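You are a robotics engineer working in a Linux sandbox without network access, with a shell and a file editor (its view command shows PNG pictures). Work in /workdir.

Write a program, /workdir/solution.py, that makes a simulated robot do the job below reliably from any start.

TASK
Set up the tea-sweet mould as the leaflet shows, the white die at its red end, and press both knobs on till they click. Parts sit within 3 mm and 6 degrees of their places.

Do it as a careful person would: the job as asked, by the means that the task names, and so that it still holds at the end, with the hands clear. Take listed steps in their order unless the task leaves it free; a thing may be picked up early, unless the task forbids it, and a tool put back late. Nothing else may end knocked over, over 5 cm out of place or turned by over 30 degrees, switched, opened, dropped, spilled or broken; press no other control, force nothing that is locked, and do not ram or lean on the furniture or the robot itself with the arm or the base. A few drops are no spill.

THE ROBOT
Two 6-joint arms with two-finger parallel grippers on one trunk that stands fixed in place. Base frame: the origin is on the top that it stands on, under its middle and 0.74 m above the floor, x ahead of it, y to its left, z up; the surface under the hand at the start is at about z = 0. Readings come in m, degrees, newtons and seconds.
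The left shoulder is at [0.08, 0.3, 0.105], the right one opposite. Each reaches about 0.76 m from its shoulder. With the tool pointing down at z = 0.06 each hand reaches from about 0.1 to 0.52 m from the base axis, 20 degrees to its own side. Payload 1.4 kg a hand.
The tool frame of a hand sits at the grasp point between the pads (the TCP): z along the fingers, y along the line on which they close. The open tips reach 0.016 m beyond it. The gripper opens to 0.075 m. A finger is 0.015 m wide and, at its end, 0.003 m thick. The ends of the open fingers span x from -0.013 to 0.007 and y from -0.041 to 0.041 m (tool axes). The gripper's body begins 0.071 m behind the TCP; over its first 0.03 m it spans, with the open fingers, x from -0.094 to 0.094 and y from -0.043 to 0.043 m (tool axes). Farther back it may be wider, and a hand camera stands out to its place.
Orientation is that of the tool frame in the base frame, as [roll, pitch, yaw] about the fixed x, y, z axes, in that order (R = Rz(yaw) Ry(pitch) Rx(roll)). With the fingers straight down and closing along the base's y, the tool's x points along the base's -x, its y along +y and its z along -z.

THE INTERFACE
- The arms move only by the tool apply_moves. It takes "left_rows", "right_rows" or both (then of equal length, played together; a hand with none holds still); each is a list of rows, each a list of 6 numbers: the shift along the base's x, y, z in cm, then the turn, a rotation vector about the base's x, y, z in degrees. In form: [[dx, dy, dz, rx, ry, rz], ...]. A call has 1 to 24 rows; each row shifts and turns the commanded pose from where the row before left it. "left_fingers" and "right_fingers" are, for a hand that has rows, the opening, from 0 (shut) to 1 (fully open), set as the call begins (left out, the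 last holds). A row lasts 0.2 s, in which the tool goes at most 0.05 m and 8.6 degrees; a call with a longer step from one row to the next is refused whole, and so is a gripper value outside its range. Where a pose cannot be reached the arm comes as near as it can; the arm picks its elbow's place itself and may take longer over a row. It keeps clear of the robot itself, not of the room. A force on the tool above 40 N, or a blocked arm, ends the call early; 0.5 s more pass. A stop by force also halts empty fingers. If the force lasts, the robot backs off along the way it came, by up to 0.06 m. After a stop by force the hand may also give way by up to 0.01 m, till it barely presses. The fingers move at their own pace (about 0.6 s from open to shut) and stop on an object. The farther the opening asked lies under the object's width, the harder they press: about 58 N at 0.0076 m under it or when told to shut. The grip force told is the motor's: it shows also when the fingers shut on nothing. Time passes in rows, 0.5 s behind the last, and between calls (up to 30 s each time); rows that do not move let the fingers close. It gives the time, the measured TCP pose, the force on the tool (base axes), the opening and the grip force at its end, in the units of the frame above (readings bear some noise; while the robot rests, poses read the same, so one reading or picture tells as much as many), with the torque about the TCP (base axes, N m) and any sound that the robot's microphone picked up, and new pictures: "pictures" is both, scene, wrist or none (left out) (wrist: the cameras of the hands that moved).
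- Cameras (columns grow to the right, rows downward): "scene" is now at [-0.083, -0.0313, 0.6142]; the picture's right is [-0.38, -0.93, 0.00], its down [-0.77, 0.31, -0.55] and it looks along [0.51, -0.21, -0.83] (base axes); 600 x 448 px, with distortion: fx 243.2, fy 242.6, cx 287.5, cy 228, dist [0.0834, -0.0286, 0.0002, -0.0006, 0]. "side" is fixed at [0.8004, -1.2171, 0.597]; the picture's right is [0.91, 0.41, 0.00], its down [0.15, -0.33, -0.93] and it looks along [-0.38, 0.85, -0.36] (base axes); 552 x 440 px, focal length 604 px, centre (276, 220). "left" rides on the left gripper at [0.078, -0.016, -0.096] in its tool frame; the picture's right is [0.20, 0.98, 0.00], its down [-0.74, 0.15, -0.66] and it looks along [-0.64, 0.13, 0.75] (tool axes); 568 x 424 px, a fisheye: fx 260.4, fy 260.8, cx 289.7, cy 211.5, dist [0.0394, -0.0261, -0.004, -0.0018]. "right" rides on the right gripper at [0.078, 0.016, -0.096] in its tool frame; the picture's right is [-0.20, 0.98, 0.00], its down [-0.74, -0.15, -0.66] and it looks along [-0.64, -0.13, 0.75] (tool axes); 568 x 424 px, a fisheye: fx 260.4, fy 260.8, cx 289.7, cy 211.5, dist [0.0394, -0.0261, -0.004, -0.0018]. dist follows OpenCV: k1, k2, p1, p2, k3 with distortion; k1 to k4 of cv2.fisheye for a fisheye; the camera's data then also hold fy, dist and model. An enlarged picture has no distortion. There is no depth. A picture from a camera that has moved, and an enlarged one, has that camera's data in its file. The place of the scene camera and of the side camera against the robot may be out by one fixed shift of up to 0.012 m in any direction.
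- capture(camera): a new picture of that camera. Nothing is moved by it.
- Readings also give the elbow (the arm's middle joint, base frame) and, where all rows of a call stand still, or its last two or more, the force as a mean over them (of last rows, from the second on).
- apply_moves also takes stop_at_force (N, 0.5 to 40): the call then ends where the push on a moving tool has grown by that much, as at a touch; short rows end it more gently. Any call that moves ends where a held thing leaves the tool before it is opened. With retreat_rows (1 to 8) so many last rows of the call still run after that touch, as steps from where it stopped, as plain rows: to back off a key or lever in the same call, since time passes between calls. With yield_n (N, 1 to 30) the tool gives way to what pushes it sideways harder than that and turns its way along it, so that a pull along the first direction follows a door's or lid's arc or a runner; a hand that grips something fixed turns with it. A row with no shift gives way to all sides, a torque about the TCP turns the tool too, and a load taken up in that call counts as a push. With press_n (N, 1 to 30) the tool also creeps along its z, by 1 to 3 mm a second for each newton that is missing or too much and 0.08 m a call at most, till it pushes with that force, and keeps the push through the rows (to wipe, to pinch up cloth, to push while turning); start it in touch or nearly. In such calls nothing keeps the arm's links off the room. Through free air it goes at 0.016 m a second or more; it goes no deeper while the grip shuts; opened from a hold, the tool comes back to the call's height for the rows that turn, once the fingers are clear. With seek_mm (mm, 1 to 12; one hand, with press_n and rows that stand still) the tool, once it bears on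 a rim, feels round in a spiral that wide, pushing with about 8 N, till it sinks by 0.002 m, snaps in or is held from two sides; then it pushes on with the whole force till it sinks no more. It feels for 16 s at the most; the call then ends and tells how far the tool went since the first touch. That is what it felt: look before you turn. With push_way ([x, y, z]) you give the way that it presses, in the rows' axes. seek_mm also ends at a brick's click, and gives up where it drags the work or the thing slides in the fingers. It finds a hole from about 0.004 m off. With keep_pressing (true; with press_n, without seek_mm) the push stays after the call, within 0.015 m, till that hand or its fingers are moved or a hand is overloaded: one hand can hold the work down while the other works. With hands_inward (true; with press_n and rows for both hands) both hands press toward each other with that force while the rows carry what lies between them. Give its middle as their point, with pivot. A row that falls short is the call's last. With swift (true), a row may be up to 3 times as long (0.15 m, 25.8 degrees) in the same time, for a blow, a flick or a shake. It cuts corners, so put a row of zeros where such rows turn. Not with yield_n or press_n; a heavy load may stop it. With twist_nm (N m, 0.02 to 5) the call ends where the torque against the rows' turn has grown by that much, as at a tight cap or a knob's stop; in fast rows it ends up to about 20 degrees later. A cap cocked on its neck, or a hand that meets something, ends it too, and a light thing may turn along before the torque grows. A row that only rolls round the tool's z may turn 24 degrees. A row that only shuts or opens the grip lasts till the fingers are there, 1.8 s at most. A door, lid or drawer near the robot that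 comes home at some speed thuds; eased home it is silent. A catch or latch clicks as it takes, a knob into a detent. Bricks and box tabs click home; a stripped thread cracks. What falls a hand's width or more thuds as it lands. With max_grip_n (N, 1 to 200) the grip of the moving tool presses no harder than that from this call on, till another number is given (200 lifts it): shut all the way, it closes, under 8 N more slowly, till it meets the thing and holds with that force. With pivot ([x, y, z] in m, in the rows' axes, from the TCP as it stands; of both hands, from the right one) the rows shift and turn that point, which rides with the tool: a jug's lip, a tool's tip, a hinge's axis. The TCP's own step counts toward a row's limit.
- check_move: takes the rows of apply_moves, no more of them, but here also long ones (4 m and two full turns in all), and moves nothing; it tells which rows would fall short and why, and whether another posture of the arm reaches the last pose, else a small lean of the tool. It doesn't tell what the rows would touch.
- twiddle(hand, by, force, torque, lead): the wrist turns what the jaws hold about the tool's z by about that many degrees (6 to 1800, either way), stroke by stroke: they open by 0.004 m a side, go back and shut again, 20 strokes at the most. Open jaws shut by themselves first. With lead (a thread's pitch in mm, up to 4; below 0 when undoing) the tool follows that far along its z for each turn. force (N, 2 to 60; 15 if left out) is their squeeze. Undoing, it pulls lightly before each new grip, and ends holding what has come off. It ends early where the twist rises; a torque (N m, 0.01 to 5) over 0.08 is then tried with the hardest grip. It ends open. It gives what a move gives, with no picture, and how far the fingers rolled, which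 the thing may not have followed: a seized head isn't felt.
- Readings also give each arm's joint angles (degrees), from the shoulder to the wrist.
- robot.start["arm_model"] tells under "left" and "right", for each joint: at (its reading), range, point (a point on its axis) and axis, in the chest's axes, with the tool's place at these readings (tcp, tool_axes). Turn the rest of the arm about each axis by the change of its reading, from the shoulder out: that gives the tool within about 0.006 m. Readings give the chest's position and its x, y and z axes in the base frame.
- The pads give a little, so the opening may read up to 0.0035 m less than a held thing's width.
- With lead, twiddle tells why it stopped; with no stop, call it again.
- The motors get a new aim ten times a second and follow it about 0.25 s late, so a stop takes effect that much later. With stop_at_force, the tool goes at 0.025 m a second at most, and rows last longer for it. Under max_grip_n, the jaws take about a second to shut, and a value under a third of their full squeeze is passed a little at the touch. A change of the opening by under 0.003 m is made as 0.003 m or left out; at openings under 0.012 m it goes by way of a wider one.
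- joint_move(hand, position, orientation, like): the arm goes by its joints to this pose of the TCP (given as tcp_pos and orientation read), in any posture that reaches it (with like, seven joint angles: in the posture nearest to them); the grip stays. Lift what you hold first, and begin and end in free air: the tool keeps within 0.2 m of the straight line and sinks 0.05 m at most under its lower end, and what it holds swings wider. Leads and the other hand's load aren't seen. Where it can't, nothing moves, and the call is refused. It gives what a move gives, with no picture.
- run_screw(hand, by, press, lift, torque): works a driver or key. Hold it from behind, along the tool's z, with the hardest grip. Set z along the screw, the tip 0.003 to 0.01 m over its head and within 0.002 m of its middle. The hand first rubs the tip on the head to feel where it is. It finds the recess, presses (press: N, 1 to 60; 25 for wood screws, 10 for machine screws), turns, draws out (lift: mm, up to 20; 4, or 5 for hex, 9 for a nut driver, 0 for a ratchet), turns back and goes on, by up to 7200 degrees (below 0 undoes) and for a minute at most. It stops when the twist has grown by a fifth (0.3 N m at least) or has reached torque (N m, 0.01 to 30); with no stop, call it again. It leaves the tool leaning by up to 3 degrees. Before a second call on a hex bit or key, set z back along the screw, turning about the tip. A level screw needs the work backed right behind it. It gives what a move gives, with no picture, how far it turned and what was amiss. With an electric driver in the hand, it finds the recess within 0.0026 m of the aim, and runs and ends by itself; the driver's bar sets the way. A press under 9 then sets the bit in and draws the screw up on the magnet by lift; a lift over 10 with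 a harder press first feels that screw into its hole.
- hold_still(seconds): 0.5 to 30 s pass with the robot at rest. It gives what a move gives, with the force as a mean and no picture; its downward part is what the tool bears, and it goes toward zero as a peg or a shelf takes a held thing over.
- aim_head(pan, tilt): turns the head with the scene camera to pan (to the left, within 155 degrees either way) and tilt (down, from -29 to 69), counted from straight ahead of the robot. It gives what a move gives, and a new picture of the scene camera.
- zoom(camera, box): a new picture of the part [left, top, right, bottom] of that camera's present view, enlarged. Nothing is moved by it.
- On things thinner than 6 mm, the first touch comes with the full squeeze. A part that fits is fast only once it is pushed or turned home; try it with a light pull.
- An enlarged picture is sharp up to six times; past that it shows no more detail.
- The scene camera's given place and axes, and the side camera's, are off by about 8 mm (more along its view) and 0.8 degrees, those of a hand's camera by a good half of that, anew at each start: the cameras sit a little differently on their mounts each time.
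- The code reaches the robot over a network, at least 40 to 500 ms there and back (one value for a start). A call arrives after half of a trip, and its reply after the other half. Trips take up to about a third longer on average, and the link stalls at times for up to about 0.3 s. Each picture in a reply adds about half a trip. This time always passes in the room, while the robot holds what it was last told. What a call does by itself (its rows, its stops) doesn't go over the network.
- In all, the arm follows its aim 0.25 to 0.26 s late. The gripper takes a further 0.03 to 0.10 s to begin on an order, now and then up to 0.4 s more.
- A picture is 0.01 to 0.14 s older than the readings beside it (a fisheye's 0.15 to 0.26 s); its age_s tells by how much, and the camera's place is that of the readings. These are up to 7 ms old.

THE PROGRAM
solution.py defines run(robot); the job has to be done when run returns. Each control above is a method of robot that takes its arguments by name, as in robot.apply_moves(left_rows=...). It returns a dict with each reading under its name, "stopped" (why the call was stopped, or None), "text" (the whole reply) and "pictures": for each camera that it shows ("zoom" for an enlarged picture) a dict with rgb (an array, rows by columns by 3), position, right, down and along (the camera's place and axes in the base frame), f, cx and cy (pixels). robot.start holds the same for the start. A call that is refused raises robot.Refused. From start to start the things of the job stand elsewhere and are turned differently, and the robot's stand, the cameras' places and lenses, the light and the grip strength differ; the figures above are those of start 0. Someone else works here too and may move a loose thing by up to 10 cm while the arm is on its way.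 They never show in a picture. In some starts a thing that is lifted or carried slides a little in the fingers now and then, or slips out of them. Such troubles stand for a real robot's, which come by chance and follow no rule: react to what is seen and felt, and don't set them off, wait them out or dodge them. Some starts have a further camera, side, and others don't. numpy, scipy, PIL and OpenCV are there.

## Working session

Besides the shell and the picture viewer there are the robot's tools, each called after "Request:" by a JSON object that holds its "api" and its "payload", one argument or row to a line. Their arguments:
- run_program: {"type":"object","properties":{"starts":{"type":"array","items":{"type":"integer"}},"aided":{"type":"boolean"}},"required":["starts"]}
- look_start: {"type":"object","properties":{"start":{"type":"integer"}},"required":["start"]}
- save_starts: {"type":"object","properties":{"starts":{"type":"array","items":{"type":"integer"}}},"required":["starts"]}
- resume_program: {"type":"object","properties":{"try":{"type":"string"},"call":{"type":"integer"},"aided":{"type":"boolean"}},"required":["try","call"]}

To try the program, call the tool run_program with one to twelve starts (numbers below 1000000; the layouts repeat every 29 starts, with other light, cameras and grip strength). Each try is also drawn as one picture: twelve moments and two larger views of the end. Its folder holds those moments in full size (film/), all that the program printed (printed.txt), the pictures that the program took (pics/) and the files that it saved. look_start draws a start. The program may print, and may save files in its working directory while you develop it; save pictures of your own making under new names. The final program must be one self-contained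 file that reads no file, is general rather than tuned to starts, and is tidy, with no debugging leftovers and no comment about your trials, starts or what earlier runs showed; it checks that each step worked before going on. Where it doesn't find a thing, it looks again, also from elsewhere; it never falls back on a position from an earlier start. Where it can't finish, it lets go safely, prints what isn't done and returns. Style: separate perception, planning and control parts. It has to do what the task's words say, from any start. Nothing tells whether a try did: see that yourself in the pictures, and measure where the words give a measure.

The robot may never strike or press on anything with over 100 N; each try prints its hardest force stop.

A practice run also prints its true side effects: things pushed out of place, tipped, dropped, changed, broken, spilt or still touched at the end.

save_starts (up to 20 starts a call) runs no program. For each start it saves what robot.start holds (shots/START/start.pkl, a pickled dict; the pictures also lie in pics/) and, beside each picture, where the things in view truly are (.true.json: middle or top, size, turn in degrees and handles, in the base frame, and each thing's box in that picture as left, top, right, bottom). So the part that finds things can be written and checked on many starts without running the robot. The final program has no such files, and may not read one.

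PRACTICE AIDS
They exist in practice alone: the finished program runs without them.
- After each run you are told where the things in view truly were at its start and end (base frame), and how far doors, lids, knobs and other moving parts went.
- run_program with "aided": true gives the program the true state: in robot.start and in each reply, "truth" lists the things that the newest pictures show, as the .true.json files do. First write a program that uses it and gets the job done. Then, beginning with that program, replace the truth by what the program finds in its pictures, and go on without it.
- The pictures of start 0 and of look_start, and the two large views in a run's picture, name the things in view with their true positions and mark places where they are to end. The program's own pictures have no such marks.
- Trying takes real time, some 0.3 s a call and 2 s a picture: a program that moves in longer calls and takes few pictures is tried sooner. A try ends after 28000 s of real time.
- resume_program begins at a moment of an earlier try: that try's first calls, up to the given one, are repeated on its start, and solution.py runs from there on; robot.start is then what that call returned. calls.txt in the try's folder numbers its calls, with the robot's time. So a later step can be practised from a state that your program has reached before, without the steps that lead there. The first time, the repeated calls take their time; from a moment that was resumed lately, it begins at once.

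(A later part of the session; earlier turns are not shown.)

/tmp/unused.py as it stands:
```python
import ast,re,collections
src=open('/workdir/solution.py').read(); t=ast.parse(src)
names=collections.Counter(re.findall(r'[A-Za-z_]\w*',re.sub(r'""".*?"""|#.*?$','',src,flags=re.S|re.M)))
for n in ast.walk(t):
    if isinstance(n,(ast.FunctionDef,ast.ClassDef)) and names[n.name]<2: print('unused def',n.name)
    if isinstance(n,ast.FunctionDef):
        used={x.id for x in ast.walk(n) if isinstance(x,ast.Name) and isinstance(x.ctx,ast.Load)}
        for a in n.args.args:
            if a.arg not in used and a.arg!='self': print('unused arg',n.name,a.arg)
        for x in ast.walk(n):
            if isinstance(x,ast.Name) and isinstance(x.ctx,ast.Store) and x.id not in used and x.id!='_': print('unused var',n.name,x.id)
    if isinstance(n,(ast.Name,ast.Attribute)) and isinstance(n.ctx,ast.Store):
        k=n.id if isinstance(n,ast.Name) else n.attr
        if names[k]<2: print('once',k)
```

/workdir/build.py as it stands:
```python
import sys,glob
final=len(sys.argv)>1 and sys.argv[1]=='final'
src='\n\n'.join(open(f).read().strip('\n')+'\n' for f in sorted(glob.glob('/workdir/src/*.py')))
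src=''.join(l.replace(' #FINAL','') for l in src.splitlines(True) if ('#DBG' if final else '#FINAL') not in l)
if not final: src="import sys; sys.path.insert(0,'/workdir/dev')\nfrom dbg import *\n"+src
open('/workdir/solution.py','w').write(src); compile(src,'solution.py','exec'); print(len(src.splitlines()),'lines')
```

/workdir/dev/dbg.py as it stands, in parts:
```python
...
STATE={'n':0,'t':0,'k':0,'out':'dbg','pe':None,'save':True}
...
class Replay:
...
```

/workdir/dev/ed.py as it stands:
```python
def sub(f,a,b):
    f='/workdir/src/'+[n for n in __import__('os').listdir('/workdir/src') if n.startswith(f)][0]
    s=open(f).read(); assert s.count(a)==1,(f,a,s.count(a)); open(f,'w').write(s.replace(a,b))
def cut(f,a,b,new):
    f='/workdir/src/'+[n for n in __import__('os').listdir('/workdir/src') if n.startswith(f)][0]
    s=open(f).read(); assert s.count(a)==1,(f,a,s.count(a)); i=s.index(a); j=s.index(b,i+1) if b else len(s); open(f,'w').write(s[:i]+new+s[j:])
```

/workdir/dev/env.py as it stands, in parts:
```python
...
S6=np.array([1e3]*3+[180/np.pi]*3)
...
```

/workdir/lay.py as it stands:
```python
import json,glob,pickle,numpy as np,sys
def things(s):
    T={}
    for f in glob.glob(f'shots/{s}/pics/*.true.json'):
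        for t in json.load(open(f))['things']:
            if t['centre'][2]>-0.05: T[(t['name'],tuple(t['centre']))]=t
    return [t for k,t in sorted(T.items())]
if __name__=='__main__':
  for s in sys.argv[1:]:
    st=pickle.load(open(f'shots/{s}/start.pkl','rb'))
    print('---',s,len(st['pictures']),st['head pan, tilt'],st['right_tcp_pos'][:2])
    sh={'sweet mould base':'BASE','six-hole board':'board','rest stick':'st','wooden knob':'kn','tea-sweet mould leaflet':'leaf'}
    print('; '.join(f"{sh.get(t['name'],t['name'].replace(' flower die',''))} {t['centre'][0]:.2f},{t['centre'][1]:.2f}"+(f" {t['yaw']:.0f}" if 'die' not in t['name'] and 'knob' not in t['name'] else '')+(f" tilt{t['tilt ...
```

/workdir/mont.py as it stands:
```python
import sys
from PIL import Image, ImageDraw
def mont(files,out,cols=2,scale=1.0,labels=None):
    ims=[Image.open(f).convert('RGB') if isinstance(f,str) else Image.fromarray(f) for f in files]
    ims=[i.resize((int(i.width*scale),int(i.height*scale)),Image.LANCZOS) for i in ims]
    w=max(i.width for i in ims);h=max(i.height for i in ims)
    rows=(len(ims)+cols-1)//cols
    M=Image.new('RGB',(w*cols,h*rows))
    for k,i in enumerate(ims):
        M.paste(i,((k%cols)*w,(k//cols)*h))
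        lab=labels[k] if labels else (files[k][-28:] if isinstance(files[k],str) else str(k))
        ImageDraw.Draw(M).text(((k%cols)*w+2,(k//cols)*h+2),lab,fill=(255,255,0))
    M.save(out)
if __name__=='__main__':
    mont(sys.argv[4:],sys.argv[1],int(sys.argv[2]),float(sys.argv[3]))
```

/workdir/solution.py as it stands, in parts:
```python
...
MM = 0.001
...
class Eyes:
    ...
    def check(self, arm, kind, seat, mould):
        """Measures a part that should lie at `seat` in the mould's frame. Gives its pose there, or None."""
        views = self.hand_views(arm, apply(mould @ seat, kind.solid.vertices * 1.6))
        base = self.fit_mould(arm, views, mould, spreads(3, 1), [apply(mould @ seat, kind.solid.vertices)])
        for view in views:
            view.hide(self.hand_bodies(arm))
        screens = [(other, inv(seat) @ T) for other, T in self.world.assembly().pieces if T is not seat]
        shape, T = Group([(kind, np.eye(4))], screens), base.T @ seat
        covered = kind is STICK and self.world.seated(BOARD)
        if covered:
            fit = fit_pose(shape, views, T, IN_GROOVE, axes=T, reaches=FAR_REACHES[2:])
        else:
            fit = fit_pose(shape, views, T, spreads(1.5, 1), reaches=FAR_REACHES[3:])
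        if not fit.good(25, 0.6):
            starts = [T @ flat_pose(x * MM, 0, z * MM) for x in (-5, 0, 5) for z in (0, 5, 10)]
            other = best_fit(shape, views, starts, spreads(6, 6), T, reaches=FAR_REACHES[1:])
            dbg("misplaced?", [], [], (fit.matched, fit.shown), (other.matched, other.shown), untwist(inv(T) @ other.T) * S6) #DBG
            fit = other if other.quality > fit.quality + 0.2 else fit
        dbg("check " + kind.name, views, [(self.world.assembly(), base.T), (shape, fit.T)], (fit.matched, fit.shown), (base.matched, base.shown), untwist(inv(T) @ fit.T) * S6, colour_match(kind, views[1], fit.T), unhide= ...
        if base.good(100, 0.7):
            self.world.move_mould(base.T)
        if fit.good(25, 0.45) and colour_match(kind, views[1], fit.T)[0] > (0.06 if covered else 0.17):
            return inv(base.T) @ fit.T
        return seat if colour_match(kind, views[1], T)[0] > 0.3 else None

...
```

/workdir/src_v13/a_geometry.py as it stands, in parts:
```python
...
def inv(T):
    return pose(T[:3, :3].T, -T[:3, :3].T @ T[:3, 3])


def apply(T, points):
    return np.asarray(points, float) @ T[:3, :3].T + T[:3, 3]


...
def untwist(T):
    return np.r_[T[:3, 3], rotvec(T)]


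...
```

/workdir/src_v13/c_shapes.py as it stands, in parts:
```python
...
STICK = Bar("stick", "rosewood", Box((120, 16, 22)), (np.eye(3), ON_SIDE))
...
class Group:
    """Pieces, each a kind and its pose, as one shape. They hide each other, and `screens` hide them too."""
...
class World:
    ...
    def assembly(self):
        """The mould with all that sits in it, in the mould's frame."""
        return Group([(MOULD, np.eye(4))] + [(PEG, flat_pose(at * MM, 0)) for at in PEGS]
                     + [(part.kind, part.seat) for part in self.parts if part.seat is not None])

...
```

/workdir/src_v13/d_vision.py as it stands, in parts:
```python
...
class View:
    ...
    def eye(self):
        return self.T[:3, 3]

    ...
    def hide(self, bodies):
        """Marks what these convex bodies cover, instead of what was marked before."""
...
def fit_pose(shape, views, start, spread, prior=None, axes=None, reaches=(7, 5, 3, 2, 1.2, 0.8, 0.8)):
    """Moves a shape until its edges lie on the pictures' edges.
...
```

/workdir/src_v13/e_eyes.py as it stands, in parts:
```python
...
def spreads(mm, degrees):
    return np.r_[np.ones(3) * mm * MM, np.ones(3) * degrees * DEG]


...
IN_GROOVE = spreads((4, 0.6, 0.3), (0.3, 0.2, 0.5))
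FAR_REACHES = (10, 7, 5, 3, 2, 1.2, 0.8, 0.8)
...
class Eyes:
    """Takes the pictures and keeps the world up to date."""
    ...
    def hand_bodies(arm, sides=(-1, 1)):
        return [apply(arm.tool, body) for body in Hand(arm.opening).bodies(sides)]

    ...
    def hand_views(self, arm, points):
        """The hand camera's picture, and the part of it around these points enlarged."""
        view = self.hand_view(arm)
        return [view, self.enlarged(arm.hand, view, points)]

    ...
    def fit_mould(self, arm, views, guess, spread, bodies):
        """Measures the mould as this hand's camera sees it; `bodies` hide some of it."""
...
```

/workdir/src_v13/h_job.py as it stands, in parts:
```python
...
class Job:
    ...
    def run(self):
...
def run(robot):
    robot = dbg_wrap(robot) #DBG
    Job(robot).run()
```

View /workdir/v/m1.png

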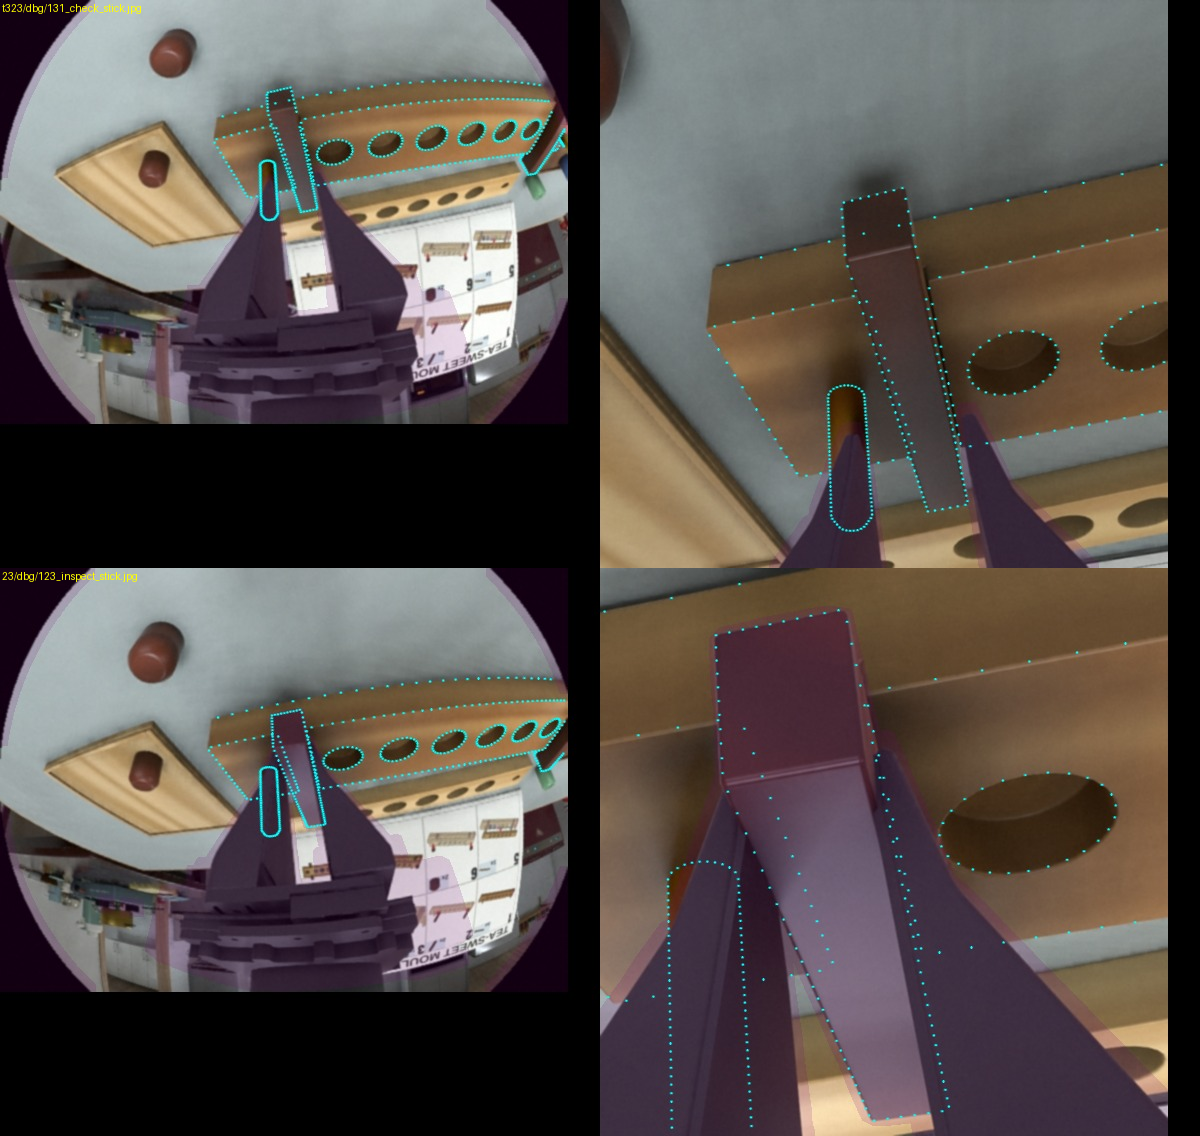

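```bash
cd /workdir; cat dev/st.py | head -40; echo ------; cat dev/fr.py | head -60; echo -----; grep -n "IN_GROOVE\|^ON_MOULD\|^ON_TABLE\|FAR_REACHES =" src/*.py; ls dev
```

```text
"""job_at(run, n): the Job as it was at the last checkpoint up to call n."""
exec(open('/workdir/dev/env.py').read())
import os
from lay import things
class Fake:
    def __init__(s,st): s.start=st
def job_at(run,n=10**6):
    L=read_log(run); j=Job(Fake(L[0][2])); n=max(k for k in (int(f[:-4]) for f in os.listdir(f'runs/{run}/state')) if k<=n)
    st=pickle.load(open(f'runs/{run}/state/{n}.pkl','rb')); w=j.world; w.mould,w.leaflet=st['mould'],st['leaflet']; j.eyes.__dict__.update(st['eyes'])
    for p,(T,seat) in zip(w.parts,st['parts']): p.T,p.seat=T,seat
    last=[r for _,_,r in L[:n+1] if 'right_tcp_pos' in r][-1]
    for a,d in zip(j.arms,st['arms']): a.model.__dict__.update(d['model']); a.__dict__.update(d['rest']); a.take(last)
    return j,j.steps[len(j.steps)-st['left']:],L
------
"""Replay of a try of the final build from its pictures alone: python dev/fr.py RUN [stop numbers: picture number after which the next grip is lost]"""
exec(open('/workdir/dev/env.py').read())
import shutil,json,os
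class Film:
    class Refused(Exception): pass
    def __init__(s,run,drops=()):
        s.start=pickle.load(open(f"/workdir/shots/{run.split('start')[1]}/start.pkl",'rb')); s.now=dict(s.start); s.drops=list(drops)
        s.pics=[p for p in sorted(glob.glob(f'/workdir/runs/{run}/pics/*.png'),key=lambda p:int(os.path.basename(p).split('_')[0])) if '/000_' not in p]
        s.m={h:ArmModel(s.start,h) for h in('left','right')}; s.cmd={h:m.read_pose(s.start) for h,m in s.m.items()}; s.now['pictures']={}; s.now['text']=''; s.now['stopped']=None
    def meta(s,p): return {k:np.array(v) if isinstance(v,list) else v for k,v in json.load(open(p[:-3]+'json')).items()}
    def pic(s,c):
        if not s.pics: raise End()
        p=s.pics.pop(0)
        if not p.endswith(c+'.png'): print('diverged',c,p); raise End()
        STATE['n']=int(os.path.basename(p).split('_')[0]); return dict(s.now,pictures={c:dict(s.meta(p),rgb=cv2.imread(p)[...,::-1].copy())})
    def capture(s,camera): return s.pic(camera)
    def zoom(s,**k): return s.pic('zoom')
    def aim_head(s,**k): return s.pic('scene')
    def put(s,h):
        T=s.cmd[h]
        if s.pics and s.pics[0].endswith(h+'.png'):
            P=camera_pose(s.meta(s.pics[0]))@inv(s.m[h].given_mount); f=sys._getframe(); names=[]
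            while f: names.append(f.f_code.co_name); f=f.f_back
            if alike(P,T,.025,6*DEG) and not {'push_in','centre','grasp'}&set(names): T=P
        s.now[h+'_tcp_pos'],s.now[h+'_orientation']=T[:3,3],to_euler(T); return dict(s.now)
    def joint_move(s,hand,position,orientation,like): s.cmd[hand]=pose(from_euler(orientation),position); return s.put(hand)
    def apply_moves(s,**k):
        h='left' if 'left_rows' in k else 'right'
        for r in k[h+'_rows']: T=s.cmd[h]; s.cmd[h]=pose(rot(np.radians(r[3:]))@T[:3,:3],T[:3,3]+np.array(r[:3])/100)
        f=sys._getframe(); F={}
        while f: F[f.f_code.co_name]=f; f=f.f_back
        if h+'_fingers' in k:
            o=k[h+'_fingers']*MAX_OPENING; s.now[h+'_gripper_force']=0 if o else 58
            s.now[h+'_gripper_width']=o or (F['grasp'].f_locals['kind'].width-MM if 'grasp' in F else 15*MM)
        r=s.put(h)
        if 'press' in F: r['heard']='snap'
        if s.drops and STATE['n']>=s.drops[0] and 'carry' in F:
            s.drops.pop(0); r['stopped']='held thing left'; s.now[h+'_gripper_width']=r[h+'_gripper_width']=0
        return r
def dbg_wrap(r): return r
_hv=Eyes.hand_view
def hv(e,arm):
    s,h=e.robot,arm.hand
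    if s.pics and s.pics[0].endswith(h+'.png'):
        T=camera_pose(s.meta(s.pics[0]))@inv(s.m[h].given_mount)
        if not alike(T,s.cmd[h],.02,6*DEG): print('   (plan differs by',np.round(untwist(inv(T)@s.cmd[h])*S6),')')
        s.now[h+'_tcp_pos'],s.now[h+'_orientation']=T[:3,3],to_euler(T); arm.take(dict(s.now))
    return _hv(e,arm)
Eyes.hand_view=hv
if __name__=='__main__':
    shutil.rmtree('/workdir/v/dbg',ignore_errors=True)
    try: run(Film(sys.argv[1],map(int,sys.argv[2:])))
    except End: pass
-----
src/e_eyes.py:30:ON_TABLE = spreads((20, 20, 0.4), (0.4, 0.4, 12))       # how freely a resting part is fitted
src/e_eyes.py:31:ON_MOULD = spreads((20, 20, 5), (0.7, 0.7, 12))
src/e_eyes.py:32:IN_GROOVE = spreads((4, 0.6, 0.3), (0.3, 0.2, 0.5))
src/e_eyes.py:33:FAR_REACHES = (10, 7, 5, 3, 2, 1.2, 0.8, 0.8)
src/e_eyes.py:459:            fit = fit_pose(shape, views, T, IN_GROOVE, axes=T, reaches=FAR_REACHES[2:])
D.pkl
V0.pkl
V1.pkl
__pycache__
cal.pkl
calls.py
dbg.py
drop.txt
e30.py
e31.py
e40.py
e41.py
e42.py
e43.py
e44.py
e50.py
ed.py
env.py
exp_self.py
fr.py
heads.pkl
k1.py
k2.py
keep011.pkl
leaf.py
looks.py
m0.py
meas.py
q1.py
q10.py
q11.py
q12.py
q13.py
q14.py
q15.py
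q16.py
q17.py
q18.py
q19.py
q2.py
q20.py
q21.py
q22.py
q23.py
q24.py
q25.py
q26.py
q27.py
q28.py
q29.py
q3.py
q30.py
q31.py
q4.py
q5.py
q6.py
q7.py
q8.py
q9.py
rec.py
rp.py
selfB.pkl
st.py
stop.txt
sumr.py
t1.py
t2.py
t3.py
t4.py
t5.py
t6.py
t7.py
t8.py
t9.py
tr.py
u1.py
u2.py
u3.py
u4.py
u5.py
u6.py
u7.py
u8.py
u9.py
w1.py
w10.py
w11.py
w12.py
w13.py
w2.py
w3.py
w4.py
w5.py
w6.py
w7.py
w8.py
w9.py
x1.py
x2.py
x3.py
x4.py
x5.py
y1.py
y2.py
y3.py
y4.py
z1.py
z10.py
z11.py
z12.py
z2.py
z3.py
z4.py
z5.py
z6.py
z7.py
z8.py
z9.py
```

```bash
cd /workdir; cat dev/rp.py dev/env.py; cat > dev/q32.py <<'E'
"""Free and groove-bound fits of the sticks' first check against the truth."""
exec(open('/workdir/dev/env.py').read())
import io,contextlib
_check=Eyes.check
RES=[]
def check(self,arm,kind,seat,mould):
    if kind is not STICK: return _check(self,arm,kind,seat,mould)
    views = self.hand_views(arm, apply(mould @ seat, kind.solid.vertices * 1.6))
    hv=self.hand_views; self.hand_views=lambda *a:views
    base = self.fit_mould(arm, views, mould, spreads(3, 1), [apply(mould @ seat, kind.solid.vertices)])
    for view in views: view.hide(self.hand_bodies(arm))
    screens = [(other, inv(seat) @ T) for other, T in self.world.assembly().pieces if T is not seat]
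    shape, T = Group([(kind, np.eye(4))], screens), base.T @ seat
    free=fit_pose(shape, views, T, spreads(1.5, 1), reaches=FAR_REACHES[3:])
    g=fit_pose(shape, views, T, IN_GROOVE, axes=T, reaches=FAR_REACHES[2:])
    tr=self.robot.L[self.robot.i-1][2].get('truth') or []
    b=[t for t in self.robot.L[0][2]['truth'] if 'mould base' in t['name']][0]
    st=[t for t in tr if 'stick' in t['name']]
    st=min(st,key=lambda t:np.linalg.norm(np.array(t['centre'])-T[:3,3])) if st else None
    tru=(np.array(st['centre'])-np.array(b['centre']))@T[:3,0]*1000 if st else None
    RES.append(f"  true {tru:.1f} seat {(seat[:3,3]@seat[:3,0])*1000:.1f} free {untwist(inv(T)@free.T)*S6} {free.matched}/{free.shown} q{free.quality:.2f} groove {untwist(inv(T)@g.T)*S6} {g.matched}/{g.shown} q{g.quality:.2f}")
    r=_check(self,arm,kind,seat,mould); del self.hand_views; return r
Eyes.check=check
STATE['save']=False
name=sys.argv[1]
with contextlib.redirect_stdout(io.StringIO()):
    try: run(Replay(name))
    except End: pass
print(name); print('\n'.join(RES))
E
nproc; for s in 265 381 337 345 323; do python dev/q32.py 047_start$s > /tmp/q32_$s.txt 2>&1 & done; wait; cat /tmp/q32_*.txt
```

```text
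exec(open('/workdir/dev/env.py').read())
import shutil; shutil.rmtree('/workdir/v/dbg',ignore_errors=True)
try: run(Replay(sys.argv[1]))
except End: pass
import sys,glob,pickle,time
sys.path.insert(0,'/workdir'); sys.path.insert(0,'/workdir/dev')
from dbg import *
STATE["out"]="/workdir/v/dbg"
for _f in sorted(glob.glob('/workdir/src/*.py')): exec(compile(''.join(l if '#FINAL' not in l else '\n' for l in open(_f)),_f,'exec'))
from mont import mont
np.set_printoptions(linewidth=200,suppress=True,precision=2)
S6=np.array([1e3]*3+[180/np.pi]*3)
def load(run):
    L=pickle.load(open(f'/workdir/runs/{run}/log.pkl','rb')); out=[]; last=None
    for n,k,r in L:
        if 'right_tcp_pos' in r: last=r
        for c,P in r.get('pictures',{}).items(): out.append((k.get('camera',c),c=='zoom',P,last,n))
    return L,out
def overlay(v,items,sc=1.5,crop=None):
    im=np.clip(v.image-4,0,255); im=np.where((v.hidden>0)[...,None],im*.75+[30,0,30],im).astype(np.uint8); im=cv2.resize(im,None,fx=sc,fy=sc,interpolation=cv2.INTER_CUBIC)
    for shape,T in items:
        for q in project_edges(v,T,shape)[1]: cv2.circle(im,tuple((((q+.5)*sc-.5)*8).round().astype(int).tolist()),6,(0,255,255),-1,cv2.LINE_AA,3)
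    if crop is not None: im=im[int(crop[1]*sc):int(crop[3]*sc),int(crop[0]*sc):int(crop[2]*sc)]
    return im
PAL={"table":(90,130,130),"white":(255,255,255),"black":(0,0,0),"blue":(0,0,255),"green":(0,220,0),"pink":(255,130,220),"yellow":(255,255,0),"rosewood":(130,0,40),"tray wood":(90,60,20),"mould wood":(230,120,30),"light wood":(230,200,130),"red":(255,0,0)}
def classes(v): return sum(v.share(c)[...,None]*np.array(PAL[c]) for c in COLOURS).astype(np.uint8)
2
047_start265
  true -1.3 seat -0.0 free [-0.6   0.37 -0.97 -0.11 -0.41 -0.33] 135/168 q0.69 groove [-1.96  0.64 -0.12 -0.06 -0.03 -0.41] 134/168 q0.69
  true -1.1 seat 0.0 free [ 0.12  0.2   0.12 -0.06  0.12  0.32] 97/133 q0.61 groove [ 0.25  0.16  0.   -0.01  0.02  0.31] 97/133 q0.61
047_start323
  true -1.1 seat -0.0 free [-0.05  0.68 -0.6  -0.05  0.21 -0.08] 135/174 q0.70 groove [-0.4   0.74 -0.27 -0.05  0.16 -0.07] 137/174 q0.71
  true -4.7 seat 0.0 free [-1.36 -0.69 -2.49 -0.98 -0.69 -0.03] 137/166 q0.74 groove [-3.31 -0.11 -0.14 -0.    0.08 -0.15] 117/163 q0.64
047_start337
  true -1.1 seat -0.0 free [ 0.09  0.08 -0.27  0.02  0.47 -0.09] 137/156 q0.79 groove [ 0.16  0.14 -0.08  0.01  0.08  0.01] 136/156 q0.78
  true -1.9 seat -0.0 free [ 0.3  -0.47 -1.11  0.25 -0.41 -0.11] 138/155 q0.80 groove [-0.34 -0.3  -0.06  0.03 -0.01 -0.2 ] 122/155 q0.71
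047_start345
  true -0.9 seat -0.0 free [-0.25 -0.43 -0.37  0.08 -0.1  -0.04] 154/175 q0.80 groove [-0.31 -0.4  -0.11  0.03  0.02 -0.06] 156/175 q0.81
  true -1.6 seat -0.0 free [-0.36  0.22 -0.6  -0.55  0.04  0.44] 125/156 q0.72 groove [-0.83  0.29 -0.12 -0.12  0.04  0.49] 121/156 q0.69
047_start381
  true -1.7 seat -0.0 free [ 0.75  0.6  -1.14 -0.44 -0.03 -0.1 ] 131/165 q0.70 groove [-0.17  0.82 -0.23 -0.09  0.03  0.01] 120/165 q0.65
  true -0.1 seat -0.0 free [-1.    0.5  -0.76 -0.3  -0.26  0.85] 98/132 q0.61 groove [-1.57  0.46 -0.05 -0.06  0.03  0.65] 97/132 q0.60
```

```bash
cd /workdir/dev; cat > /tmp/e.py <<'E'
from ed import *
sub('e_','''        if covered:
            fit = fit_pose(shape, views, T, IN_GROOVE, axes=T, reaches=FAR_REACHES[2:])
        else:
            fit = fit_pose(shape, views, T, spreads(1.5, 1), reaches=FAR_REACHES[3:])
''','''        fit = fit_pose(shape, views, T, spreads(1.5, 1), reaches=FAR_REACHES[3:])
        if covered or kind is STICK and (fit.T - T)[2, 3] < MM:       # down in its groove, it can only slide along
            fit = fit_pose(shape, views, T, IN_GROOVE, axes=T, reaches=FAR_REACHES[2:])
''')
E
PYTHONPATH=. python /tmp/e.py; cd ..; : > dev/stop.txt; rm -rf src_v13; cp -r src src_v13; python build.py final; grep -n -i "dbg\|open(\|truth" solution.py; python /tmp/unused.py; python -m pyflakes solution.py 2>&1 | head; awk 'length>130' solution.py | wc -l
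```

```text
2465 lines
unused arg edges eye
unused arg edges eye
python3.13: No module named pyflakes
0
```

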